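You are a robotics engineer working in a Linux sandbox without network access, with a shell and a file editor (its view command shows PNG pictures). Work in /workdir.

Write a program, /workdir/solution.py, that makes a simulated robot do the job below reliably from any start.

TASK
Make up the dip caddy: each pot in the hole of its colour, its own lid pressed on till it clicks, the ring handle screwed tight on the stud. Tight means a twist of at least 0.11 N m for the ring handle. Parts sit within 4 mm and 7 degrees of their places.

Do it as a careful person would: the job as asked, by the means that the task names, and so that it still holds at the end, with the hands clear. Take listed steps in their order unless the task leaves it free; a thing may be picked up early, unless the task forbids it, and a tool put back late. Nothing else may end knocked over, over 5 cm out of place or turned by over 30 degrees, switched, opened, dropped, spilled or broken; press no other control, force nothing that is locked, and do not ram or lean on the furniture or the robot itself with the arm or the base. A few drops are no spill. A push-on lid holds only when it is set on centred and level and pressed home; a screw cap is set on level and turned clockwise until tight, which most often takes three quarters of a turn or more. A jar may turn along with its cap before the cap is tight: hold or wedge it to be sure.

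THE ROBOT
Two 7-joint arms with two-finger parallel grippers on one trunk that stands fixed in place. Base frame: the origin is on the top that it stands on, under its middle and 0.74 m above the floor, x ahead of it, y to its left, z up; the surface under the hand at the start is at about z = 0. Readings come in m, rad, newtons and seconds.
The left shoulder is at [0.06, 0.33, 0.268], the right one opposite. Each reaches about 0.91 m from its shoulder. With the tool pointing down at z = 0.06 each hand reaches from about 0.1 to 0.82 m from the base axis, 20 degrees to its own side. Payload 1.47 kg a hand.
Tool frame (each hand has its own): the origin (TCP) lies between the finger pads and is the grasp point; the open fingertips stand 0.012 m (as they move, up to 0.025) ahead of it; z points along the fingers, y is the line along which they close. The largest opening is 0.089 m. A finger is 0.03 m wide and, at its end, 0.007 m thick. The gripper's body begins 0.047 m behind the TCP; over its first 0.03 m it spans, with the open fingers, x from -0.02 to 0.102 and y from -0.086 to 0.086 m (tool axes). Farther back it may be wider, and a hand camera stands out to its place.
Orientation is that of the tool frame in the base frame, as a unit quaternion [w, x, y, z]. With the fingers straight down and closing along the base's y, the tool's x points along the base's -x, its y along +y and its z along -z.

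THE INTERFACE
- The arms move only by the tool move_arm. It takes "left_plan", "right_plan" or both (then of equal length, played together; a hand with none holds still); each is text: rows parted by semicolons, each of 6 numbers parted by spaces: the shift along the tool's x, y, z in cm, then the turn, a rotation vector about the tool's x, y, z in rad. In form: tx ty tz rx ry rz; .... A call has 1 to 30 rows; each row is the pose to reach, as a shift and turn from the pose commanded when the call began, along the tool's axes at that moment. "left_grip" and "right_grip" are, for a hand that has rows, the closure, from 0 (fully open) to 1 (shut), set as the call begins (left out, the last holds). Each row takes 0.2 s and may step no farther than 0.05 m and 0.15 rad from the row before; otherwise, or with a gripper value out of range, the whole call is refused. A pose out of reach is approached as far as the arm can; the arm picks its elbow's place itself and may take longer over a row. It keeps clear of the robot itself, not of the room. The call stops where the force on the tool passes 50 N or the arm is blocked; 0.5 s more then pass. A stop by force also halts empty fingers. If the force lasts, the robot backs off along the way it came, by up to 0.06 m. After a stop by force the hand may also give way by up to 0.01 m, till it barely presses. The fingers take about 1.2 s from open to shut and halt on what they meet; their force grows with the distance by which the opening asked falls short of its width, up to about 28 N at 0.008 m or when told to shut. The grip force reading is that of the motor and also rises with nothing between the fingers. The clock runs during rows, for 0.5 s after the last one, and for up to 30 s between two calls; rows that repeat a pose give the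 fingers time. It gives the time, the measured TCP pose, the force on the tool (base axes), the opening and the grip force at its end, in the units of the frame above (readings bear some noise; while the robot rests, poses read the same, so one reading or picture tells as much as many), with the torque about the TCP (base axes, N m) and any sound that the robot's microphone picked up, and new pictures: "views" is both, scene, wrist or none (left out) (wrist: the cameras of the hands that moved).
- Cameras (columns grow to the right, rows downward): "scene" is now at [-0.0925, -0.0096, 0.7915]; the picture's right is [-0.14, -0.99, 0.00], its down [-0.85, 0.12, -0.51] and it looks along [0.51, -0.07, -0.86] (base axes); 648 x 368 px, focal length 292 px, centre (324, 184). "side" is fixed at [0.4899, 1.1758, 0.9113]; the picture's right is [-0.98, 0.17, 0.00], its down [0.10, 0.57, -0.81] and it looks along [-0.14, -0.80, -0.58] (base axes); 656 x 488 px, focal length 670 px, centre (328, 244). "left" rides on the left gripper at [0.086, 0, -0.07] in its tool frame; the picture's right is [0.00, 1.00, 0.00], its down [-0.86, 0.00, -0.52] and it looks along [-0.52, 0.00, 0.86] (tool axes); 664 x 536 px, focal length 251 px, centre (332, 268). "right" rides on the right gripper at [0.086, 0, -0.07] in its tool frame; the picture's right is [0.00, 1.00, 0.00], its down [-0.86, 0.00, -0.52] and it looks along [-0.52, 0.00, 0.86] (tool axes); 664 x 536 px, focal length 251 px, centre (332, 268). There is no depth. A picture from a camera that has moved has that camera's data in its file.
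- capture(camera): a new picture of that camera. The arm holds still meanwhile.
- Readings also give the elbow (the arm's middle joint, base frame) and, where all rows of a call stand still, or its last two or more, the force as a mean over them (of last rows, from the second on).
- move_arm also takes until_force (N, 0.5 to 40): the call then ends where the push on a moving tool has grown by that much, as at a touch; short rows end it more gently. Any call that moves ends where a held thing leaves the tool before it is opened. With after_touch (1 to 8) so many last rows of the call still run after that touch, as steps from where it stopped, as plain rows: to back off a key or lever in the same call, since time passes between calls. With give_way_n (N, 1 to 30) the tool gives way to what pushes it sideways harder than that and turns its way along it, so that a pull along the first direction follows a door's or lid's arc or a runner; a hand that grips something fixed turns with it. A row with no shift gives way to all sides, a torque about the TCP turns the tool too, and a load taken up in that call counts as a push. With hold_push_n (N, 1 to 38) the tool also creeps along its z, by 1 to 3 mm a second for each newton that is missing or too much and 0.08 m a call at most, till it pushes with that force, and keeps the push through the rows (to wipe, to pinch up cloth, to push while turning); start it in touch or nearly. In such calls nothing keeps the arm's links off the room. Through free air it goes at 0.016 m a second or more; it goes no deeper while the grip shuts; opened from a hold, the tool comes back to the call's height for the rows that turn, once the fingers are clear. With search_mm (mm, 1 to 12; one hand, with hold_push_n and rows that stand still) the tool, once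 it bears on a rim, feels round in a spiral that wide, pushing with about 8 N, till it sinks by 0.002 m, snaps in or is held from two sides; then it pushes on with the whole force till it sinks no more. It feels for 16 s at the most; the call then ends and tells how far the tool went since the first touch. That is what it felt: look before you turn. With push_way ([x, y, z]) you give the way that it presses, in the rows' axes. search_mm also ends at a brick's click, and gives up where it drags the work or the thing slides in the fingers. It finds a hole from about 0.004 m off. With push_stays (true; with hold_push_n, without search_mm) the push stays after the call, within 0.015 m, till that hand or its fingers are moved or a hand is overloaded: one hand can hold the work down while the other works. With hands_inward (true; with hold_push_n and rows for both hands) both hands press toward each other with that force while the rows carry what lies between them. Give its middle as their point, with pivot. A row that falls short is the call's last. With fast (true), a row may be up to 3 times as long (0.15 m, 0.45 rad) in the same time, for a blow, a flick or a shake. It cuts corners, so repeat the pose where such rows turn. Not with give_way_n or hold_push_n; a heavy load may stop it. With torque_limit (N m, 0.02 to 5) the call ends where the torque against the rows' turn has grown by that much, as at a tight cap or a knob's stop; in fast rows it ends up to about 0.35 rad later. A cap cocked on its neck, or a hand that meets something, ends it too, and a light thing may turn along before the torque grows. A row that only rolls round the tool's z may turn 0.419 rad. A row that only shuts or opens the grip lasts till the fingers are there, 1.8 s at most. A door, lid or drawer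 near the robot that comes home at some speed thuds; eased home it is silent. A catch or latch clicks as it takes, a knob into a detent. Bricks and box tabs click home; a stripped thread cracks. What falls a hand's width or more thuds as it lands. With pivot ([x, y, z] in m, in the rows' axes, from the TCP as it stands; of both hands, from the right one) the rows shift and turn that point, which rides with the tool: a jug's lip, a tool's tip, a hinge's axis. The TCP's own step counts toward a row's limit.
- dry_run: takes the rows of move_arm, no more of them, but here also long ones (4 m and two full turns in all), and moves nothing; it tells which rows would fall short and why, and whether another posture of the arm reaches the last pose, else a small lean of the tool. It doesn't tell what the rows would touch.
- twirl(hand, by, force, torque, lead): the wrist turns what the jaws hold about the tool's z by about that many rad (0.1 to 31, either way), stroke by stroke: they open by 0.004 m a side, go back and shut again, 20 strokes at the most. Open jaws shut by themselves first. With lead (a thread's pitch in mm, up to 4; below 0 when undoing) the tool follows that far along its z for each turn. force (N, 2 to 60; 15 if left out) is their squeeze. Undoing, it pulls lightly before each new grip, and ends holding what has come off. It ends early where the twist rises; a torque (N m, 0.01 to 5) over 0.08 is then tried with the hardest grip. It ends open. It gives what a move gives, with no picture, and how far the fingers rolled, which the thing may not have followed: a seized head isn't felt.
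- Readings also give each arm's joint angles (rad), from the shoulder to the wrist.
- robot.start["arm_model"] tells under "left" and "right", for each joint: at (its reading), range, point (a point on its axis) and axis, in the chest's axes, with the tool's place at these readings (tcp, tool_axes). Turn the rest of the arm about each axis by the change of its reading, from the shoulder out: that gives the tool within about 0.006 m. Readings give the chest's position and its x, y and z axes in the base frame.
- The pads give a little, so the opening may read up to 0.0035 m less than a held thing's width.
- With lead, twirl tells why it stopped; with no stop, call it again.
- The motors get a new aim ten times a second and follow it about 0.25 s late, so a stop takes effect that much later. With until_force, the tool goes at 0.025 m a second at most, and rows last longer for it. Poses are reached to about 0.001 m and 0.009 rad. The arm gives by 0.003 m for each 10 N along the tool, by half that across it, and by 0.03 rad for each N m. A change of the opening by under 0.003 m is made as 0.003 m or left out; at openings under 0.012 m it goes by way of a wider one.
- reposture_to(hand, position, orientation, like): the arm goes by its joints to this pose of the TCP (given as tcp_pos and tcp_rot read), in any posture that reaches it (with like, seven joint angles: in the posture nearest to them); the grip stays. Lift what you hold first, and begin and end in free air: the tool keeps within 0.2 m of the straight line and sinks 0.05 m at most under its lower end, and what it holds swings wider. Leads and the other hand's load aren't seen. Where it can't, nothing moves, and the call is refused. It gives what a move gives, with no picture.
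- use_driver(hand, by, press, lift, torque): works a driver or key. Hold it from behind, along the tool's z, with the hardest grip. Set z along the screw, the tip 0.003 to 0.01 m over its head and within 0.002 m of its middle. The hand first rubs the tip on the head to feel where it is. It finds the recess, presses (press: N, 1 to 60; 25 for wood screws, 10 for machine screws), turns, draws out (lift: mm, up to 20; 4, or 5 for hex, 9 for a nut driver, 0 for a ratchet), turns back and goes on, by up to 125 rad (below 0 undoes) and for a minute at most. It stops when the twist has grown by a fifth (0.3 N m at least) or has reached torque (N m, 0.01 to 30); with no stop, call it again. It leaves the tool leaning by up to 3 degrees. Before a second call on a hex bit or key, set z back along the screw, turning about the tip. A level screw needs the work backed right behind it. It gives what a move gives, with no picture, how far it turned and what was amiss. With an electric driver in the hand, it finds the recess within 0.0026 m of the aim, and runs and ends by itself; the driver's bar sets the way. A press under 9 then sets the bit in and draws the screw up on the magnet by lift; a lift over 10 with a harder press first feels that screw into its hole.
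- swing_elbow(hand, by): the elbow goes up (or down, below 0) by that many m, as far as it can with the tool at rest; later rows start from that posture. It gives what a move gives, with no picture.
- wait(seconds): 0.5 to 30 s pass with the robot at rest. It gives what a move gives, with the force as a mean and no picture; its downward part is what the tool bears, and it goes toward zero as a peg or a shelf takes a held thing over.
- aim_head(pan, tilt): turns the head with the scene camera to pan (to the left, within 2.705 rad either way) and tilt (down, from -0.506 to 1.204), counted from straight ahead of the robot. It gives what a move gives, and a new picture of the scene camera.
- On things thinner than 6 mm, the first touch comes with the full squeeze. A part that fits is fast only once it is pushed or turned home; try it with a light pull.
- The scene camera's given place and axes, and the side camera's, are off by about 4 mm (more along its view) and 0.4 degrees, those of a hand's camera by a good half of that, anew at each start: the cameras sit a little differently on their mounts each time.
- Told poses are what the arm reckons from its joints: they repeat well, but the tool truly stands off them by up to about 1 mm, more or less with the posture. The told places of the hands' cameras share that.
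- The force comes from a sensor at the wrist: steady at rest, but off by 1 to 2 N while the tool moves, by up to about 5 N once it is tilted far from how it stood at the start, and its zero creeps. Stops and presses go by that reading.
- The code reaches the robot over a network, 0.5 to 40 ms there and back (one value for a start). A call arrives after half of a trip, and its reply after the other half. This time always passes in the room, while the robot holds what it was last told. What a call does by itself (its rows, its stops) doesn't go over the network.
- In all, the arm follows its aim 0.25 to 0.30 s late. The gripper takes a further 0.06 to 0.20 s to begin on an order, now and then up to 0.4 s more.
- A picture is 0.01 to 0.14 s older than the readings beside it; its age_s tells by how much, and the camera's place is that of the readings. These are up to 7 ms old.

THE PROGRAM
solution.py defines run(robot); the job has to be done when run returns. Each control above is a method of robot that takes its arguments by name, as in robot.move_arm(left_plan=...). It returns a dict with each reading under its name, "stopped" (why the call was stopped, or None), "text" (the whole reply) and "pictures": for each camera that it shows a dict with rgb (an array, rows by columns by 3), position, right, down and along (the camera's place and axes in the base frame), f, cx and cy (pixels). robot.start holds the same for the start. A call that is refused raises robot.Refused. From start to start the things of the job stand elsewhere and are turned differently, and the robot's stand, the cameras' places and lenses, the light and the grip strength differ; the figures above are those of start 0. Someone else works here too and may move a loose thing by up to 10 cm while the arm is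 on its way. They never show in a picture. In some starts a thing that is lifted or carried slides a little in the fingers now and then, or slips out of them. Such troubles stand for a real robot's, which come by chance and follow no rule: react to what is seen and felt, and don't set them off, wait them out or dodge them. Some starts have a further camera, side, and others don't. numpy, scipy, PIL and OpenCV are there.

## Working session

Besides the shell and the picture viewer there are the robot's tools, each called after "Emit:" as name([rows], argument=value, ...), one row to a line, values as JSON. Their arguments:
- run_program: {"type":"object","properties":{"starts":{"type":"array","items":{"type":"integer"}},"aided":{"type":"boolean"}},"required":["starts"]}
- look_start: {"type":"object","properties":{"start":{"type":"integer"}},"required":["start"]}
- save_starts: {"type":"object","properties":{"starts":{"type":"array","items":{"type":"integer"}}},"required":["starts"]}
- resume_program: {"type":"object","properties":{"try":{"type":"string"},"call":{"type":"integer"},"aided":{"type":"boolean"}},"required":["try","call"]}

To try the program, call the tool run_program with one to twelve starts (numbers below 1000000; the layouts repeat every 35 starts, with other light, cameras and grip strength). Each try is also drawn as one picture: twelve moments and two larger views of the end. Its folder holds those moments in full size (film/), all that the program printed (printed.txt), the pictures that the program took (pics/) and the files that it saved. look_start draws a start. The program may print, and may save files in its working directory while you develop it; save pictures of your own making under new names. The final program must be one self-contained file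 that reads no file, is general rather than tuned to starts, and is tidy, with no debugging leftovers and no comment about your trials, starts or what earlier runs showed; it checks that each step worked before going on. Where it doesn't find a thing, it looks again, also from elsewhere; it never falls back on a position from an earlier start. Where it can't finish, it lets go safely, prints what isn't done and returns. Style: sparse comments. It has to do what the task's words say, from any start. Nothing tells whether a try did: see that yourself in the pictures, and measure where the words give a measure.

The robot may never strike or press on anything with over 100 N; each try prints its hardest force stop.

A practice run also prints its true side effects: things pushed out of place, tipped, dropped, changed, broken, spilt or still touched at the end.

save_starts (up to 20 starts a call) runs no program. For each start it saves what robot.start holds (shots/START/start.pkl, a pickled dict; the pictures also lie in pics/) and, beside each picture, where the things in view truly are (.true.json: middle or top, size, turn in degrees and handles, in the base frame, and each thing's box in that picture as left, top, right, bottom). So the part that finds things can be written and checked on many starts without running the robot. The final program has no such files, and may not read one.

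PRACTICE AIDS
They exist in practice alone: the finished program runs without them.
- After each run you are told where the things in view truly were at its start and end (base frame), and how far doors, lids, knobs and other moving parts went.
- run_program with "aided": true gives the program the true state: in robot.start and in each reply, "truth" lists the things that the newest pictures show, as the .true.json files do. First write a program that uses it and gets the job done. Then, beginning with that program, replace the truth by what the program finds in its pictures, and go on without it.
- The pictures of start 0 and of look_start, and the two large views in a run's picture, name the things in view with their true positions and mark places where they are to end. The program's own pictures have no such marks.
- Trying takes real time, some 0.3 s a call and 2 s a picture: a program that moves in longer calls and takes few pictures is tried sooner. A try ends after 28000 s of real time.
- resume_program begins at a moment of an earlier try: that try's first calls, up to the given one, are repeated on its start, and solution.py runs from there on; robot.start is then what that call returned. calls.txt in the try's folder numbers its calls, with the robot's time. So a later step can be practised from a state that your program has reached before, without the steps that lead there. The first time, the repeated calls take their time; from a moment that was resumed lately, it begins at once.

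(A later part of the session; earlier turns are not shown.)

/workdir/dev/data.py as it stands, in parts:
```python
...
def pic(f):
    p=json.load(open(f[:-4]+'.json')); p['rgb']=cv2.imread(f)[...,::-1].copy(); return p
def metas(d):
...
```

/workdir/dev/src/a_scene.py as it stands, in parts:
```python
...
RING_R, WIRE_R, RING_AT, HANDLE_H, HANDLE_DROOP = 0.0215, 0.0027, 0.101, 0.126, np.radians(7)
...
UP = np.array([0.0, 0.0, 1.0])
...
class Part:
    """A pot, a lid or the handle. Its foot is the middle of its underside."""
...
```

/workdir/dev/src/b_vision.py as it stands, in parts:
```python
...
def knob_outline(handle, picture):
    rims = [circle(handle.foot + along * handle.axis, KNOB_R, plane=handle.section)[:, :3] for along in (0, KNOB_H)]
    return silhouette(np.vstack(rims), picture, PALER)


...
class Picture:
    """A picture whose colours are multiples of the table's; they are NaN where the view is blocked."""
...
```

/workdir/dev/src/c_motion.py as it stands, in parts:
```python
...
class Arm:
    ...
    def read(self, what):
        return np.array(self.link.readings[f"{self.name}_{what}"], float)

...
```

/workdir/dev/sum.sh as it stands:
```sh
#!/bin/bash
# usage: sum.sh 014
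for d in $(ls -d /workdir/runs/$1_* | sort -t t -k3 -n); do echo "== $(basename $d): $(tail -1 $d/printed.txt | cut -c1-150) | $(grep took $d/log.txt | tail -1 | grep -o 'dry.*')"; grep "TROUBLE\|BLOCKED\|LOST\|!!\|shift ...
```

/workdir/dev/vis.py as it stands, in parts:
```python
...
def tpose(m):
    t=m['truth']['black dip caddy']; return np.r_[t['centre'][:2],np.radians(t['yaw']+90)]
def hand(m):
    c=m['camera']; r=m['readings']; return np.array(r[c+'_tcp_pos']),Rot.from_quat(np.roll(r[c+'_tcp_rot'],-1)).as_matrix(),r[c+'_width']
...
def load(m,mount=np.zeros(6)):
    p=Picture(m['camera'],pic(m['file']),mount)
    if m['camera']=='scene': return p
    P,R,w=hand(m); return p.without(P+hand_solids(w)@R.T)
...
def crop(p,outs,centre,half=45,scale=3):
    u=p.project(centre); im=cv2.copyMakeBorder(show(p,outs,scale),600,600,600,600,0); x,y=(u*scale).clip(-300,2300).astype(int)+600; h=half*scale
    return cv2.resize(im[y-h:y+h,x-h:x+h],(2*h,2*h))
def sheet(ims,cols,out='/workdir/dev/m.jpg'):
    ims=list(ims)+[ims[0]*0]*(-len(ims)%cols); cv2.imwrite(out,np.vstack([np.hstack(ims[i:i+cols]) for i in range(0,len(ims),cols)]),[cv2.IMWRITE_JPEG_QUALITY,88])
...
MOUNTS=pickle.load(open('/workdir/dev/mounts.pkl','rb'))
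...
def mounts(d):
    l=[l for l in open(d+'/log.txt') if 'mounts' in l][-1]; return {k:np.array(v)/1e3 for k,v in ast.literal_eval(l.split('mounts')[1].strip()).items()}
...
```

Emit:
run_program(starts=[124,125,126,127,128,129,130,131,132,133,134,135], aided=true)

```text
start 124: the program ran to its end; ended at 623 s after 401 calls; force stops 0; side effects: none; picture: runs/034_start124/film.png
truly, at the start (base frame, m): black dip caddy middle [0.182, -0.166, 0.019], turned -5.0 degrees; garlic dip pot middle [0.315, 0.041, 0.02], turned 30.0 degrees; hot dip pot middle [0.38, -0.126, 0.02], turned 140.0 degrees; herb dip pot middle [0.411, 0.165, 0.02], turned 93.0 degrees; almond dip pot middle [0.1, 0.067, 0.02], turned 61.0 degrees; gravy dip pot middle [0.191, 0.001, 0.02], turned 3.0 degrees; mustard dip pot middle [0.393, 0.073, 0.02], turned 99.0 degrees; white dip lid middle [0.532, -0.532, 0.005], turned -169.0 degrees; red dip lid middle [0.345, -0.496, 0.005], turned 72.0 degrees; green dip lid middle [0.217, -0.368, 0.005], turned 111.0 degrees; orange dip lid middle [0.404, -0.385, 0.005], turned 115.0 degrees; brown dip lid middle [0.405, -0.256, 0.005], turned 137.0 degrees; yellow dip lid middle [0.168, -0.537, 0.005], turned -117.0 degrees; ring handle middle [0.373, -0.591, 0.01], turned 82.0 degrees; leaflet middle [0.602, -0.103, 0.133], turned -91.0 degrees
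truly, at the end (base frame, m): black dip caddy middle [0.182, -0.165, 0.019], turned -5.0 degrees; garlic dip pot middle [0.107, -0.116, 0.026], turned -10.0 degrees; hot dip pot middle [0.186, -0.121, 0.026], turned 114.0 degrees; herb dip pot middle [0.265, -0.128, 0.026], turned 54.0 degrees; almond dip pot middle [0.098, -0.204, 0.026], turned 122.0 degrees; gravy dip pot middle [0.179, -0.21, 0.026], turned 3.0 degrees; mustard dip pot middle [0.258, -0.217, 0.026], turned 81.0 degrees; white dip lid middle [0.107, -0.116, 0.044], turned -69.0 degrees; red dip lid middle [0.186, -0.121, 0.044], turned 145.0 degrees; green dip lid middle [0.265, -0.128, 0.044], turned 151.0 degrees; orange dip lid middle [0.098, -0.204, 0.044], turned -165.0 degrees; brown dip lid middle [0.179, -0.21, 0.044], turned 137.0 degrees; yellow dip lid middle [0.258, -0.217, 0.044], turned -17.0 degrees; ring handle middle [0.182, -0.165, 0.088], turned 174.0 degrees
The caddy is made up.

start 125: the program ran to its end; ended at 623 s after 505 calls; force stops 0; side effects: none; picture: runs/034_start125/film.png
truly, at the start (base frame, m): black dip caddy middle [0.29, -0.05, 0.019], turned -90.0 degrees; garlic dip pot middle [0.244, 0.28, 0.02], turned 66.0 degrees; hot dip pot middle [0.501, 0.253, 0.02], turned 51.0 degrees; herb dip pot middle [0.44, 0.03, 0.02], turned 77.0 degrees; almond dip pot middle [0.389, 0.137, 0.02], turned 178.0 degrees; gravy dip pot middle [0.109, 0.189, 0.02], turned -98.0 degrees; mustard dip pot middle [0.186, 0.132, 0.02], turned -30.0 degrees; white dip lid middle [0.164, -0.362, 0.005], turned -129.0 degrees; red dip lid middle [0.51, -0.339, 0.005], turned 80.0 degrees; green dip lid middle [0.284, -0.267, 0.005], turned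 -17.0 degrees; orange dip lid middle [0.506, -0.448, 0.005], turned 63.0 degrees; brown dip lid middle [0.428, -0.213, 0.005], turned -89.0 degrees; yellow dip lid middle [0.214, -0.471, 0.005], turned -108.0 degrees; ring handle middle [0.402, -0.351, 0.01], turned -13.0 degrees; leaflet middle [0.596, -0.01, 0.133], turned -91.0 degrees
truly, at the end (base frame, m): black dip caddy middle [0.29, -0.05, 0.019], turned -90.0 degrees; garlic dip pot middle [0.334, 0.029, 0.026], turned 25.0 degrees; hot dip pot middle [0.334, -0.051, 0.026], turned 92.0 degrees; herb dip pot middle [0.335, -0.13, 0.026], turned 58.0 degrees; almond dip pot middle [0.247, 0.03, 0.026], turned 162.0 degrees; gravy dip pot middle [0.246, -0.049, 0.026], turned 125.0 degrees; mustard dip pot middle [0.248, -0.13, 0.026], turned -89.0 degrees; white dip lid middle [0.334, 0.029, 0.044], turned -69.0 degrees; red dip lid middle [0.334, -0.051, 0.044], turned 119.0 degrees; green dip lid middle [0.335, -0.13, 0.044], turned 23.0 degrees; orange dip lid middle [0.247, 0.03, 0.044], turned 123.0 degrees; brown dip lid middle [0.246, -0.049, 0.044], turned -28.0 degrees; yellow dip lid middle [0.248, -0.13, 0.044], turned -12.0 degrees; ring handle middle [0.29, -0.05, 0.088], turned -90.0 degrees
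The caddy is made up.

start 126: the program ran to its end; ended at 776 s after 473 calls; force stops 0; side effects: none; picture: runs/034_start126/film.png
truly, at the start (base frame, m): black dip caddy middle [0.317, 0.16, 0.019], turned -93.0 degrees; garlic dip pot middle [0.121, 0.165, 0.02], turned -154.0 degrees; hot dip pot middle [0.363, 0.352, 0.02], turned -155.0 degrees; herb dip pot middle [0.446, 0.445, 0.02], turned 110.0 degrees; almond dip pot middle [0.373, 0.564, 0.02], turned -91.0 degrees; white dip lid middle [0.56, -0.299, 0.005], turned 174.0 degrees; red dip lid middle [0.166, -0.078, 0.005], turned -45.0 degrees; green dip lid middle [0.354, -0.255, 0.005], turned 125.0 degrees; orange dip lid middle [0.368, -0.166, 0.005], turned -105.0 degrees; brown dip lid middle [0.379, -0.064, 0.005], turned -61.0 degrees; yellow dip lid middle [0.179, -0.183, 0.005], turned 72.0 degrees; ring handle middle [0.579, -0.147, 0.01], turned 17.0 degrees; leaflet middle [0.549, 0.163, 0.133], turned -90.0 degrees
truly, at the end (base frame, m): black dip caddy middle [0.317, 0.159, 0.019], turned -93.0 degrees; garlic dip pot middle [0.365, 0.235, 0.026], turned -94.0 degrees; hot dip pot middle [0.361, 0.157, 0.026], turned 165.0 degrees; herb dip pot middle [0.357, 0.077, 0.026], turned 49.0 degrees; gravy dip pot middle [0.272, 0.16, 0.026], turned 37.0 degrees; mustard dip pot middle [0.268, 0.081, 0.026], turned 56.0 degrees; white dip lid middle [0.365, 0.235, 0.044], turned -167.0 degrees; red dip lid middle [0.361, 0.157, 0.044], turned -65.0 degrees; green dip lid middle [0.357, 0.077, 0.044], turned 165.0 degrees; orange dip lid middle [0.278, 0.241, 0.044], turned -65.0 degrees; brown dip lid middle [0.272, 0.16, 0.044], turned -60.0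 degrees; yellow dip lid middle [0.268, 0.081, 0.044], turned 92.0 degrees; ring handle middle [0.317, 0.159, 0.088], turned -93.0 degrees
The caddy is made up.

start 127: the program ran to its end; ended at 668 s after 416 calls; force stops 0; side effects: none; picture: runs/034_start127/film.png
truly, at the start (base frame, m): black dip caddy middle [0.202, 0.114, 0.019], turned 7.0 degrees; garlic dip pot middle [0.53, 0.489, 0.02], turned -130.0 degrees; hot dip pot middle [0.187, 0.291, 0.02], turned 142.0 degrees; herb dip pot middle [0.238, 0.4, 0.02], turned -129.0 degrees; almond dip pot middle [0.349, 0.486, 0.02], turned -102.0 degrees; gravy dip pot middle [0.398, 0.203, 0.02], turned 6.0 degrees; mustard dip pot middle [0.078, 0.472, 0.02], turned -98.0 degrees; white dip lid middle [0.106, -0.072, 0.005], turned 70.0 degrees; red dip lid middle [0.463, -0.12, 0.005], turned -36.0 degrees; green dip lid middle [0.32, -0.189, 0.005], turned -38.0 degrees; orange dip lid middle [0.502, -0.249, 0.005], turned -12.0 degrees; brown dip lid middle [0.202, -0.084, 0.005], turned -110.0 degrees; yellow dip lid middle [0.138, -0.217, 0.005], turned 23.0 degrees; ring handle middle [0.293, -0.062, 0.01], turned 157.0 degrees; leaflet middle [0.56, 0.155, 0.133], turned -93.0 degrees
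truly, at the end (base frame, m): black dip caddy middle [0.202, 0.114, 0.019], turned 7.0 degrees; garlic dip pot middle [0.118, 0.147, 0.026], turned 152.0 degrees; hot dip pot middle [0.196, 0.159, 0.026], turned 102.0 degrees; herb dip pot middle [0.276, 0.168, 0.026], turned 170.0 degrees; almond dip pot middle [0.129, 0.06, 0.026], turned 141.0 degrees; gravy dip pot middle [0.207, 0.069, 0.026], turned -13.0 degrees; mustard dip pot middle [0.286, 0.079, 0.026], turned 122.0 degrees; white dip lid middle [0.118, 0.147, 0.044], turned 70.0 degrees; red dip lid middle [0.196, 0.159, 0.044], turned 3.0 degrees; green dip lid middle [0.276, 0.168, 0.044], turned -23.0 degrees; orange dip lid middle [0.129, 0.06, 0.044], turned 50.0 degrees; brown dip lid middle [0.207, 0.069, 0.044], turned -90.0 degrees; yellow dip lid middle [0.286, 0.079, 0.044], turned 3.0 degrees; ring handle middle [0.202, 0.114, 0.088], turned 7.0 degrees
The caddy is made up.

start 128: the program ran to its end; ended at 639 s after 399 calls; force stops 0; side effects: none; picture: runs/034_start128/film.png
truly, at the start (base frame, m): black dip caddy middle [0.32, -0.143, 0.019], turned 0.0 degrees; garlic dip pot middle [0.253, 0.065, 0.02], turned -40.0 degrees; hot dip pot middle [0.421, 0.195, 0.02], turned -56.0 degrees; herb dip pot middle [0.26, 0.262, 0.02], turned -76.0 degrees; almond dip pot middle [0.375, 0.076, 0.02], turned -13.0 degrees; gravy dip pot middle [0.09, -0.06, 0.02], turned 96.0 degrees; mustard dip pot middle [0.107, 0.093, 0.02], turned -158.0 degrees; white dip lid middle [0.446, -0.287, 0.005], turned -90.0 degrees; green dip lid middle [0.316, -0.303, 0.005], turned 135.0 degrees; orange dip lid middle [0.249, -0.465, 0.005], turned 156.0 degrees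; brown dip lid middle [0.425, -0.499, 0.005], turned -113.0 degrees; yellow dip lid middle [0.321, -0.667, 0.005], turned -161.0 degrees; ring handle middle [0.404, -0.398, 0.01], turned 77.0 degrees; leaflet middle [0.592, -0.132, 0.133], turned -92.0 degrees
truly, at the end (base frame, m): black dip caddy middle [0.32, -0.143, 0.019], turned 0.0 degrees; garlic dip pot middle [0.241, -0.1, 0.026], turned -40.0 degrees; hot dip pot middle [0.32, -0.098, 0.026], turned -96.0 degrees; herb dip pot middle [0.401, -0.1, 0.026], turned -116.0 degrees; almond dip pot middle [0.241, -0.187, 0.026], turned -32.0 degrees; gravy dip pot middle [0.32, -0.188, 0.026], turned 115.0 degrees; mustard dip pot middle [0.4, -0.188, 0.026], turned 142.0 degrees; white dip lid middle [0.241, -0.1, 0.044], turned 170.0 degrees; red dip lid middle [0.32, -0.098, 0.044], turned 107.0 degrees; green dip lid middle [0.401, -0.1, 0.044], turned 175.0 degrees; orange dip lid middle [0.241, -0.187, 0.044], turned -124.0 degrees; brown dip lid middle [0.32, -0.188, 0.044], turned -32.0 degrees; yellow dip lid middle [0.4, -0.188, 0.044], turned -81.0 degrees; ring handle middle [0.32, -0.143, 0.088], turned 0.0 degrees
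The caddy is made up.

start 129: the program ran to its end; ended at 623 s after 391 calls; force stops 0; side effects: none; picture: runs/034_start129/film.png
truly, at the start (base frame, m): black dip caddy middle [0.29, -0.25, 0.019], turned -90.0 degrees; garlic dip pot middle [0.238, 0.089, 0.02], turned 63.0 degrees; hot dip pot middle [0.508, 0.046, 0.02], turned 22.0 degrees; herb dip pot middle [0.413, 0.066, 0.02], turned -3.0 degrees; almond dip pot middle [0.297, -0.025, 0.02], turned -139.0 degrees; gravy dip pot middle [0.391, 0.138, 0.02], turned 89.0 degrees; mustard dip pot middle [0.14, -0.063, 0.02], turned -100.0 degrees; white dip lid middle [0.409, -0.051, 0.005], turned 124.0 degrees; red dip lid middle [0.241, -0.757, 0.005], turned 2.0 degrees; green dip lid middle [0.082, -0.52, 0.005], turned -70.0 degrees; orange dip lid middle [0.417, -0.478, 0.005], turned -35.0 degrees; brown dip lid middle [0.218, -0.51, 0.005], turned 31.0 degrees; yellow dip lid middle [0.323, -0.477, 0.005], turned -106.0 degrees; ring handle middle [0.167, -0.634, 0.01], turned -98.0 degrees; leaflet middle [0.593, -0.222, 0.133], turned -89.0 degrees
truly, at the end (base frame, m): black dip caddy middle [0.29, -0.25, 0.019], turned -90.0 degrees; garlic dip pot middle [0.335, -0.171, 0.026], turned 62.0 degrees; hot dip pot middle [0.334, -0.251, 0.026], turned -37.0 degrees; herb dip pot middle [0.334, -0.329, 0.026], turned -63.0 degrees; almond dip pot middle [0.245, -0.169, 0.026], turned -140.0 degrees; gravy dip pot middle [0.245, -0.251, 0.026], turned 49.0 degrees; mustard dip pot middle [0.247, -0.329, 0.026], turned -160.0 degrees; white dip lid middle [0.335, -0.171, 0.044], turned 124.0 degrees; red dip lid middle [0.334, -0.251, 0.044], turned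 102.0 degrees; green dip lid middle [0.334, -0.329, 0.044], turned -31.0 degrees; orange dip lid middle [0.245, -0.169, 0.044], turned 25.0 degrees; brown dip lid middle [0.245, -0.251, 0.044], turned 110.0 degrees; yellow dip lid middle [0.247, -0.329, 0.044], turned -67.0 degrees; ring handle middle [0.29, -0.25, 0.088], turned -90.0 degrees
The caddy is made up.

start 130: the program ran to its end; ended at 638 s after 400 calls; force stops 0; side effects: none; picture: runs/034_start130/film.png
truly, at the start (base frame, m): black dip caddy middle [0.329, -0.045, 0.019], turned -89.0 degrees; garlic dip pot middle [0.37, 0.195, 0.02], turned 64.0 degrees; hot dip pot middle [0.138, -0.023, 0.02], turned -52.0 degrees; herb dip pot middle [0.105, 0.202, 0.02], turned -114.0 degrees; almond dip pot middle [0.187, 0.275, 0.02], turned 71.0 degrees; gravy dip pot middle [0.159, 0.12, 0.02], turned -8.0 degrees; mustard dip pot middle [0.335, 0.336, 0.02], turned 72.0 degrees; white dip lid middle [0.303, -0.402, 0.005], turned 23.0 degrees; red dip lid middle [0.509, -0.386, 0.005], turned 11.0 degrees; green dip lid middle [0.145, -0.249, 0.005], turned 105.0 degrees; orange dip lid middle [0.414, -0.557, 0.005], turned 94.0 degrees; brown dip lid middle [0.328, -0.263, 0.005], turned -168.0 degrees; yellow dip lid middle [0.201, -0.39, 0.005], turned 65.0 degrees; ring handle middle [0.362, -0.419, 0.011], turned -54.0 degrees; leaflet middle [0.597, -0.09, 0.133], turned -92.0 degrees
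truly, at the end (base frame, m): black dip caddy middle [0.329, -0.045, 0.019], turned -90.0 degrees; garlic dip pot middle [0.371, 0.035, 0.026], turned 44.0 degrees; hot dip pot middle [0.374, -0.045, 0.026], turned -72.0 degrees; herb dip pot middle [0.374, -0.124, 0.026], turned -153.0 degrees; almond dip pot middle [0.285, 0.036, 0.026], turned 31.0 degrees; gravy dip pot middle [0.284, -0.044, 0.026], turned -27.0 degrees; mustard dip pot middle [0.286, -0.125, 0.026], turned 12.0 degrees; white dip lid middle [0.371, 0.035, 0.044], turned 103.0 degrees; red dip lid middle [0.374, -0.045, 0.044], turned 71.0 degrees; green dip lid middle [0.374, -0.124, 0.044], turned 105.0 degrees; orange dip lid middle [0.285, 0.036, 0.044], turned 174.0 degrees; brown dip lid middle [0.284, -0.044, 0.044], turned -148.0 degrees; yellow dip lid middle [0.286, -0.125, 0.044], turned 145.0 degrees; ring handle middle [0.329, -0.045, 0.088], turned -90.0 degrees
The caddy is made up.

start 131: the program ran to its end; ended at 638 s after 418 calls; force stops 0; side effects: none; picture: runs/034_start131/film.png
truly, at the start (base frame, m): black dip caddy middle [0.242, -0.036, 0.019], turned 92.0 degrees; garlic dip pot middle [0.462, 0.308, 0.02], turned -145.0 degrees; hot dip pot middle [0.406, -0.073, 0.02], turned -175.0 degrees; herb dip pot middle [0.279, 0.253, 0.02], turned -178.0 degrees; almond dip pot middle [0.264, 0.177, 0.02], turned 121.0 degrees; gravy dip pot middle [0.186, 0.26, 0.02], turned 72.0 degrees; mustard dip pot middle [0.423, 0.05, 0.02], turned 39.0 degrees; white dip lid middle [0.405, -0.209, 0.005], turned 133.0 degrees; red dip lid middle [0.217, -0.515, 0.005], turned -96.0 degrees; green dip lid middle [0.484, -0.331, 0.005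], turned -110.0 degrees; orange dip lid middle [0.301, -0.28, 0.005], turned -20.0 degrees; brown dip lid middle [0.573, -0.413, 0.005], turned 71.0 degrees; yellow dip lid middle [0.19, -0.252, 0.005], turned -111.0 degrees; ring handle middle [0.183, -0.406, 0.01], turned -101.0 degrees; leaflet middle [0.589, -0.022, 0.133], turned -88.0 degrees
truly, at the end (base frame, m): black dip caddy middle [0.242, -0.036, 0.019], turned 92.0 degrees; garlic dip pot middle [0.201, -0.119, 0.026], turned 135.0 degrees; hot dip pot middle [0.197, -0.039, 0.026], turned -175.0 degrees; herb dip pot middle [0.194, 0.041, 0.026], turned 162.0 degrees; almond dip pot middle [0.29, -0.115, 0.026], turned 101.0 degrees; gravy dip pot middle [0.286, -0.035, 0.026], turned 71.0 degrees; mustard dip pot middle [0.282, 0.045, 0.026], turned 39.0 degrees; white dip lid middle [0.201, -0.119, 0.044], turned 173.0 degrees; red dip lid middle [0.197, -0.039, 0.044], turned -16.0 degrees; green dip lid middle [0.194, 0.041, 0.044], turned -30.0 degrees; orange dip lid middle [0.29, -0.115, 0.044], turned 0.0 degrees; brown dip lid middle [0.286, -0.035, 0.044], turned 131.0 degrees; yellow dip lid middle [0.282, 0.045, 0.044], turned -70.0 degrees; ring handle middle [0.242, -0.036, 0.088], turned 92.0 degrees
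The caddy is made up.

start 132: the program ran to its end; ended at 685 s after 443 calls; force stops 0; side effects: none; picture: runs/034_start132/film.png
truly, at the start (base frame, m): black dip caddy middle [0.268, 0.155, 0.019], turned 176.0 degrees; garlic dip pot middle [0.313, 0.424, 0.02], turned -58.0 degrees; hot dip pot middle [0.222, 0.579, 0.02], turned -71.0 degrees; herb dip pot middle [0.114, 0.494, 0.02], turned 49.0 degrees; almond dip pot middle [0.351, 0.527, 0.02], turned -36.0 degrees; gravy dip pot middle [0.349, 0.329, 0.02], turned 59.0 degrees; mustard dip pot middle [0.399, 0.417, 0.02], turned 84.0 degrees; white dip lid middle [0.541, -0.113, 0.005], turned 176.0 degrees; red dip lid middle [0.551, -0.248, 0.005], turned 117.0 degrees; green dip lid middle [0.252, -0.075, 0.005], turned 114.0 degrees; orange dip lid middle [0.357, -0.223, 0.005], turned -46.0 degrees; brown dip lid middle [0.195, -0.198, 0.005], turned 175.0 degrees; yellow dip lid middle [0.258, -0.333, 0.005], turned 19.0 degrees; ring handle middle [0.403, -0.107, 0.01], turned 128.0 degrees; leaflet middle [0.586, 0.165, 0.133], turned -90.0 degrees
truly, at the end (base frame, m): black dip caddy middle [0.268, 0.155, 0.019], turned 176.0 degrees; garlic dip pot middle [0.344, 0.105, 0.026], turned -119.0 degrees; hot dip pot middle [0.265, 0.109, 0.026], turned -167.0 degrees; herb dip pot middle [0.186, 0.117, 0.026], turned -95.0 degrees; almond dip pot middle [0.352, 0.192, 0.026], turned -96.0 degrees; gravy dip pot middle [0.273, 0.199, 0.026], turned 19.0 degrees; mustard dip pot middle [0.191, 0.203, 0.026], turned 24.0 degrees; white dip lid middle [0.344, 0.105, 0.044], turned -64.0 degrees; red dip lid middle [0.265, 0.109, 0.044], turned 157.0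 degrees; green dip lid middle [0.186, 0.117, 0.044], turned 133.0 degrees; orange dip lid middle [0.352, 0.192, 0.044], turned -27.0 degrees; brown dip lid middle [0.273, 0.199, 0.044], turned -145.0 degrees; yellow dip lid middle [0.191, 0.203, 0.044], turned 98.0 degrees; ring handle middle [0.268, 0.155, 0.088], turned -4.0 degrees
The caddy is made up.

start 133: the program ran to its end; ended at 662 s after 456 calls; force stops 0; side effects: none; picture: runs/034_start133/film.png
truly, at the start (base frame, m): black dip caddy middle [0.29, 0.15, 0.019], turned -90.0 degrees; garlic dip pot middle [0.252, 0.511, 0.02], turned 171.0 degrees; hot dip pot middle [0.506, 0.479, 0.02], turned 60.0 degrees; herb dip pot middle [0.241, 0.361, 0.02], turned -76.0 degrees; almond dip pot middle [0.105, 0.431, 0.02], turned 104.0 degrees; gravy dip pot middle [0.365, 0.546, 0.02], turned 59.0 degrees; mustard dip pot middle [0.357, 0.451, 0.02], turned -22.0 degrees; white dip lid middle [0.17, -0.257, 0.005], turned 77.0 degrees; red dip lid middle [0.318, -0.121, 0.005], turned -98.0 degrees; green dip lid middle [0.128, 0.144, 0.005], turned 34.0 degrees; orange dip lid middle [0.441, -0.126, 0.005], turned 43.0 degrees; brown dip lid middle [0.336, -0.031, 0.005], turned -77.0 degrees; yellow dip lid middle [0.155, -0.05, 0.005], turned 143.0 degrees; ring handle middle [0.492, -0.265, 0.01], turned 43.0 degrees; leaflet middle [0.551, 0.162, 0.133], turned -97.0 degrees
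truly, at the end (base frame, m): black dip caddy middle [0.29, 0.15, 0.019], turned -90.0 degrees; garlic dip pot middle [0.334, 0.231, 0.026], turned 111.0 degrees; hot dip pot middle [0.335, 0.151, 0.026], turned 17.0 degrees; herb dip pot middle [0.334, 0.071, 0.026], turned -136.0 degrees; almond dip pot middle [0.246, 0.231, 0.026], turned 4.0 degrees; gravy dip pot middle [0.244, 0.151, 0.026], turned -23.0 degrees; mustard dip pot middle [0.247, 0.07, 0.026], turned -102.0 degrees; white dip lid middle [0.334, 0.231, 0.044], turned 145.0 degrees; red dip lid middle [0.335, 0.151, 0.044], turned -78.0 degrees; green dip lid middle [0.334, 0.071, 0.044], turned 54.0 degrees; orange dip lid middle [0.246, 0.231, 0.044], turned 63.0 degrees; brown dip lid middle [0.244, 0.151, 0.044], turned -60.0 degrees; yellow dip lid middle [0.247, 0.07, 0.044], turned 164.0 degrees; ring handle middle [0.29, 0.15, 0.088], turned -90.0 degrees
The caddy is made up.

start 134: the program ran to its end; ended at 954 s after 605 calls; force stops 0; side effects: none; picture: runs/034_start134/film.png
truly, at the start (base frame, m): black dip caddy middle [0.242, -0.028, 0.019], turned 91.0 degrees; garlic dip pot middle [0.036, 0.174, 0.02], turned 104.0 degrees; hot dip pot middle [0.119, 0.193, 0.02], turned -157.0 degrees; herb dip pot middle [0.346, 0.403, 0.02], turned -158.0 degrees; almond dip pot middle [0.32, 0.255, 0.02], turned -24.0 degrees; gravy dip pot middle [0.22, 0.217, 0.02], turned -173.0 degrees; mustard dip pot middle [0.513, 0.223, 0.02], turned 15.0 degrees; white dip lid middle [0.207, -0.446, 0.005], turned -62.0 degrees; red dip lid middle [0.3, -0.32, 0.005], turned -71.0 degrees; green dip lid middle [0.202, -0.342, 0.005], turned 142.0 degrees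; orange dip lid middle [0.391, -0.338, 0.005], turned -38.0 degrees; brown dip lid middle [0.354, -0.219, 0.005], turned 34.0 degrees; yellow dip lid middle [0.015, -0.197, 0.005], turned -29.0 degrees; ring handle middle [0.394, -0.467, 0.01], turned 80.0 degrees; leaflet middle [0.539, -0.045, 0.133], turned -93.0 degrees
truly, at the end (base frame, m): black dip caddy middle [0.242, -0.028, 0.019], turned 91.0 degrees; white dip lid middle [0.199, -0.109, 0.044], turned 39.0 degrees; red dip lid middle [0.197, -0.028, 0.044], turned -31.0 degrees; green dip lid middle [0.196, 0.052, 0.044], turned -147.0 degrees; orange dip lid middle [0.287, -0.106, 0.044], turned 1.0 degrees; brown dip lid middle [0.286, -0.028, 0.044], turned 32.0 degrees; yellow dip lid middle [0.285, 0.053, 0.044], turned -71.0 degrees; ring handle middle [0.253, 0.053, 0.044], turned -13.0 degrees
Not done: the ring handle

start 135: the program ran to its end; ended at 644 s after 400 calls; force stops 0; side effects: none; picture: runs/034_start135/film.png
truly, at the start (base frame, m): black dip caddy middle [0.265, -0.169, 0.019], turned -95.0 degrees; garlic dip pot middle [0.206, 0.099, 0.02], turned -155.0 degrees; hot dip pot middle [0.103, 0.064, 0.02], turned -31.0 degrees; herb dip pot middle [0.457, 0.074, 0.02], turned -76.0 degrees; almond dip pot middle [0.179, 0.227, 0.02], turned 107.0 degrees; gravy dip pot middle [0.094, -0.025, 0.02], turned 62.0 degrees; mustard dip pot middle [0.295, 0.054, 0.02], turned -78.0 degrees; white dip lid middle [0.09, -0.537, 0.005], turned -14.0 degrees; red dip lid middle [0.236, -0.664, 0.005], turned -5.0 degrees; green dip lid middle [0.306, -0.522, 0.005], turned 103.0 degrees; orange dip lid middle [0.094, -0.425, 0.005], turned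 156.0 degrees; brown dip lid middle [0.076, -0.225, 0.005], turned 119.0 degrees; yellow dip lid middle [0.279, -0.401, 0.005], turned -92.0 degrees; ring handle middle [0.463, -0.554, 0.01], turned -67.0 degrees; leaflet middle [0.508, -0.275, 0.133], turned -88.0 degrees
truly, at the end (base frame, m): black dip caddy middle [0.264, -0.169, 0.019], turned -95.0 degrees; garlic dip pot middle [0.316, -0.092, 0.026], turned -156.0 degrees; hot dip pot middle [0.309, -0.173, 0.026], turned -71.0 degrees; herb dip pot middle [0.302, -0.252, 0.026], turned -98.0 degrees; almond dip pot middle [0.228, -0.084, 0.026], turned 88.0 degrees; gravy dip pot middle [0.219, -0.165, 0.026], turned 123.0 degrees; mustard dip pot middle [0.214, -0.244, 0.026], turned -118.0 degrees; white dip lid middle [0.316, -0.092, 0.044], turned 97.0 degrees; red dip lid middle [0.309, -0.173, 0.044], turned 95.0 degrees; green dip lid middle [0.302, -0.252, 0.044], turned -177.0 degrees; orange dip lid middle [0.228, -0.084, 0.044], turned -83.0 degrees; brown dip lid middle [0.219, -0.165, 0.044], turned 96.0 degrees; yellow dip lid middle [0.214, -0.244, 0.044], turned -31.0 degrees; ring handle middle [0.264, -0.169, 0.088], turned 85.0 degrees
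The caddy is made up.
```

```bash
cd /workdir; dev/sum.sh 034 150 8; grep -v "^      " runs/034_start134/log.txt | sed -n '/find the ring handle/,$p' | cut -c1-170 | head -60
```

```text
== 034_start124: The caddy is made up. | dry 78 real 662
== 034_start125: The caddy is made up. | dry 182 real 644
   !! 425.4 move_arm None stopped in row 1 (right hand): the held thing left the tool; the commanded pose is now the measured one
== 034_start126: The caddy is made up. | dry 85 real 775
   !! 243.3 move_arm None stopped in row 10 (left hand): the held thing left the tool; the commanded pose is now the measured one
   LOST the yellow pot [0.328 0.267 0.119] 0.0448
TROUBLE 243 s: the yellow pot slipped out of the fingers
== 034_start127: The caddy is made up. | dry 75 real 697
TROUBLE 122 s: the fingers did not shut on the white pot
TROUBLE 125 s: the white pot is not where it was
== 034_start128: The caddy is made up. | dry 66 real 611
== 034_start129: The caddy is made up. | dry 66 real 649
== 034_start130: The caddy is made up. | dry 69 real 656
== 034_start131: The caddy is made up. | dry 85 real 659
== 034_start132: The caddy is made up. | dry 98 real 710
== 034_start133: The caddy is made up. | dry 111 real 682
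   WARN caddy gone?
== 034_start134: Not done: the ring handle | dry 106 real 882
TROUBLE 145 s: the fingers did not shut on the red pot
TROUBLE 165 s: the red pot is not where it was
   !! 390.2 move_arm None stopped in row 4 (right hand): the held thing left the tool; the commanded pose is now the measured one
   LOST the green lid [ 0.259 -0.28   0.095] 0.048
TROUBLE 390 s: the green lid slipped out of the fingers
   WARN caddy gone?
TROUBLE 527 s: the orange lid does not go into its place
TROUBLE 740 s: the fingers did not shut on the ring handle
== 034_start135: The caddy is made up. | dry 66 real 663
   find the ring handle True [ 0.3328 -0.4558  0.0158] moved [1.5 2.4 0. ] err [0.4 0.4 0. ] tilt 97
688 took the ring handle right r 0.36 twist -167 pitch 48 w 0.008 dry 103 real 850
   load the ring handle moved [ 0.6 -0.2 -0.1] err [-1.4  1.4 -0.2] tilt 0
   find the ring handle True [ 0.301   0.1934 -0.    ] moved [ 1.  -0.5 -0. ] err [ 0.   1.4 -0. ] tilt 0
718 took the ring handle right r 0.58 twist -16 pitch 0 w 0.0056 dry 106 real 882
   load the ring handle moved [-0.1  0.2  0.1] err [1.1 0.9 0.5] tilt 0
   load the ring handle moved [0. 0. 0.] err [ 0.3 -2.2 -5.7] tilt 4
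   caddy [ 0.2 -0.1 -0.8] err [-0.2  0.6]
   731 handle down 0.0032 F [-0.1 -0.3  0.1] M [-0.01 -0.04  0.  ]
TROUBLE 740 s: the fingers did not shut on the ring handle
STOCK 783 pics 9 caddy [ 0.2418 -0.0274  0.0246] leaflet [ 0.545 -0.045 -0.051] missing ['the ring handle']
TROUBLE 783 s: the ring handle is nowhere to be seen
STOCK 824 pics 9 caddy [ 0.2418 -0.0274  0.0246] leaflet [ 0.545 -0.045 -0.051] missing ['the ring handle']
TROUBLE 824 s: the ring handle is nowhere to be seen
STOCK 867 pics 9 caddy [ 0.2418 -0.0274  0.0246] leaflet [ 0.545 -0.045 -0.051] missing ['the ring handle']
TROUBLE 867 s: the ring handle is nowhere to be seen
STOCK 912 pics 9 caddy [ 0.2418 -0.0274  0.0246] leaflet [ 0.545 -0.045 -0.051] missing ['the ring handle']
TROUBLE 912 s: the ring handle is nowhere to be seen
STOCK 954 pics 9 caddy [ 0.2418 -0.0274  0.0246] leaflet [ 0.545 -0.045 -0.051] missing ['the ring handle']
TROUBLE 954 s: the ring handle is nowhere to be seen
```

```bash
cd /workdir && awk '$1>=716 && $1<=742' runs/034_start134/moves.txt | sed 's/ q \[[^]]*\]//; s/ elbow \[[^]]*\]//' | cut -c1-130; cat > /tmp/h0.py <<'E'
exec(open('/workdir/dev/vis.py').read())
out=[]
for d in sorted(glob.glob('/workdir/runs/0[123]*_start*')):
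    if not os.path.exists(d+'/meta.jsonl'): continue
    try: M=metas(d)
    except Exception as e: continue
    try: mo=mounts(d)
    except Exception: mo={c:MOUNTS.get((d,c),None) for c in ('left','right')}
    first=None
    for m in M:
        if m['tag']=='grab': first=None
        if m.get('held') and m['camera']!='scene' and m['part'].endswith('handle') and mo[m['camera']] is not None and 'ring handle' in m.get('seen',['ring handle']):
            P,R,w=hand(m); t=m['truth']['ring handle']
            if w>.007 or R[2,2]>-.99: continue
            c=np.array(t['centre']); e=(c-P)@R
            out.append(dict(m={k:v for k,v in m.items() if k!='truth'},t=t,mount=mo[m['camera']],d=os.path.basename(d),clock=m['readings']['clock'],tag=m['tag'],e=e,caddy=tpose(m)))
pickle.dump(out,open('/workdir/dev/heldh.pkl','wb')); print(len(out))
E=np.array([o['e'] for o in out]); print(np.median(E,0),E.std(0))
for i,o in enumerate(out):
    if o['t']['tilt']>1 or np.linalg.norm(o['e']-np.median(E,0))>.003: print(i,o['d'],o['clock'],o['tag'],((o['e']-np.median(E,0))*1e3).round(1),o['t'])
E
python3 /tmp/h0.py
```

```text
716.6 right rows 1 tcp [0.3009, 0.193, 0.126] F [0.1, -0.1, -0.8] w 0.0056 
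717.8 right rows 3 tcp [0.3007, 0.1936, 0.1866] F [-0.1, 0.0, -1.4] w 0.0056 
720.4 right rows 9 tcp [0.2414, -0.0279, 0.2044] F [0.1, -0.7, -1.1] w 0.0056 
725.0 right rows 19 tcp [0.2414, -0.0051, 0.1677] F [0.1, -0.1, -1.2] w 0.0056 
728.0 right rows 12 tcp [0.2417, -0.0279, 0.1681] F [0.1, 0.0, -1.5] w 0.0056 
730.8 right rows 15 tcp [0.2424, -0.0279, 0.1583] F [-0.1, -0.3, 0.1] w 0.0056 stopped in row 11 (right hand): the force on the to
732.6 right rows 1 tcp [0.2423, -0.0278, 0.1581] F [0.1, -0.4, -0.7] w 0.0664 
733.4 right rows 1 tcp [0.2411, -0.0279, 0.1546] F [0.0, 0.2, -0.5] w 0.0664 
734.2 right rows 1 tcp [0.2411, -0.028, 0.1546] F [0.0, 0.0, -0.3] w 0.0664 
735.0 right rows 1 tcp [0.2424, -0.0266, 0.155] F [-0.2, -0.1, -0.6] w 0.0664 
736.8 right rows 1 tcp [0.2421, -0.0267, 0.1558] F [-0.1, 0.0, -0.4] w 0.0 
738.6 right rows 1 tcp [0.2421, -0.0267, 0.1558] F [0.1, 0.0, -0.5] w 0.0664 
739.6 right rows 2 tcp [0.2417, -0.0266, 0.2054] F [0.0, 0.2, -0.7] w 0.0664 
153
[-0.00021188 -0.00003113  0.06280794] [0.00091816 0.00043855 0.00094232]
57 020_start15 599.2 aim [ 2.1  0.2 -3.4] {'name': 'ring handle', 'centre': [0.254, -0.099, 0.146], 'size': [0.05, 0.032, 0.126], 'yaw': 176.0, 'tilt': 4, 'foot_top_z': [0.081, 0.21]}
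58 020_start15 629.4 set_on_table [ 2.3 -0.8 -3.4] {'name': 'ring handle', 'centre': [0.28, 0.064, 0.117], 'size': [0.05, 0.032, 0.126], 'yaw': -120.0, 'tilt': 4, 'foot_top_z': [0.052, 0.181]}
75 026_start25 623.1 mount_handle [-0.2 -0.1 -3.9] {'name': 'ring handle', 'centre': [0.361, 0.175, 0.127], 'size': [0.05, 0.032, 0.126], 'yaw': -127.0, 'tilt': 0, 'foot_top_z': [0.064, 0.19]}
76 026_start25 625.6 aim [ 0.6 -0.3 -4.2] {'name': 'ring handle', 'centre': [0.329, -0.043, 0.146], 'size': [0.05, 0.032, 0.126], 'yaw': -90.0, 'tilt': 0, 'foot_top_z': [0.083, 0.209]}
134 034_start126 646.4 aim [ 2.2 -0.2 -1.4] {'name': 'ring handle', 'centre': [0.317, 0.161, 0.143], 'size': [0.05, 0.032, 0.126], 'yaw': -93.0, 'tilt': 3, 'foot_top_z': [0.079, 0.207]}
138 034_start128 508.6 aim [ 0.8  0.1 -0.7] {'name': 'ring handle', 'centre': [0.322, -0.143, 0.143], 'size': [0.05, 0.032, 0.126], 'yaw': 0.0, 'tilt': 2, 'foot_top_z': [0.079, 0.207]}
150 034_start134 720.4 aim [ 2.4 -0.2 -5.4] {'name': 'ring handle', 'centre': [0.241, -0.026, 0.147], 'size': [0.05, 0.032, 0.126], 'yaw': -89.0, 'tilt': 4, 'foot_top_z': [0.082, 0.212]}
```

```bash
cd /workdir && cat > /tmp/h1.py <<'E'
exec(open('/workdir/dev/vis.py').read())
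C=pickle.load(open('/workdir/dev/heldh.pkl','rb'))
ims=[]
for i in map(int,sys.argv[1:]):
    c=C[i]; raw=Picture(c['m']['camera'],pic(c['m']['file']),c['mount']); P,R,w=hand(c['m'])
    h=Part('handle',foot=P-HANDLE_H*UP)
    im=crop(raw,[knob_outline(h,raw)[::2]],h.foot+0.045*UP,half=50,scale=4)
    cv2.putText(im,f"{i} {c['tag']} t{c['t']['tilt']}",(5,20),0,.6,(255,0,0),2); ims.append(im)
sheet(ims,4)
E
python3 /tmp/h1.py 149 150 57 58 75 76 134 138 140 142 144 146
```

```text
(no output)
```

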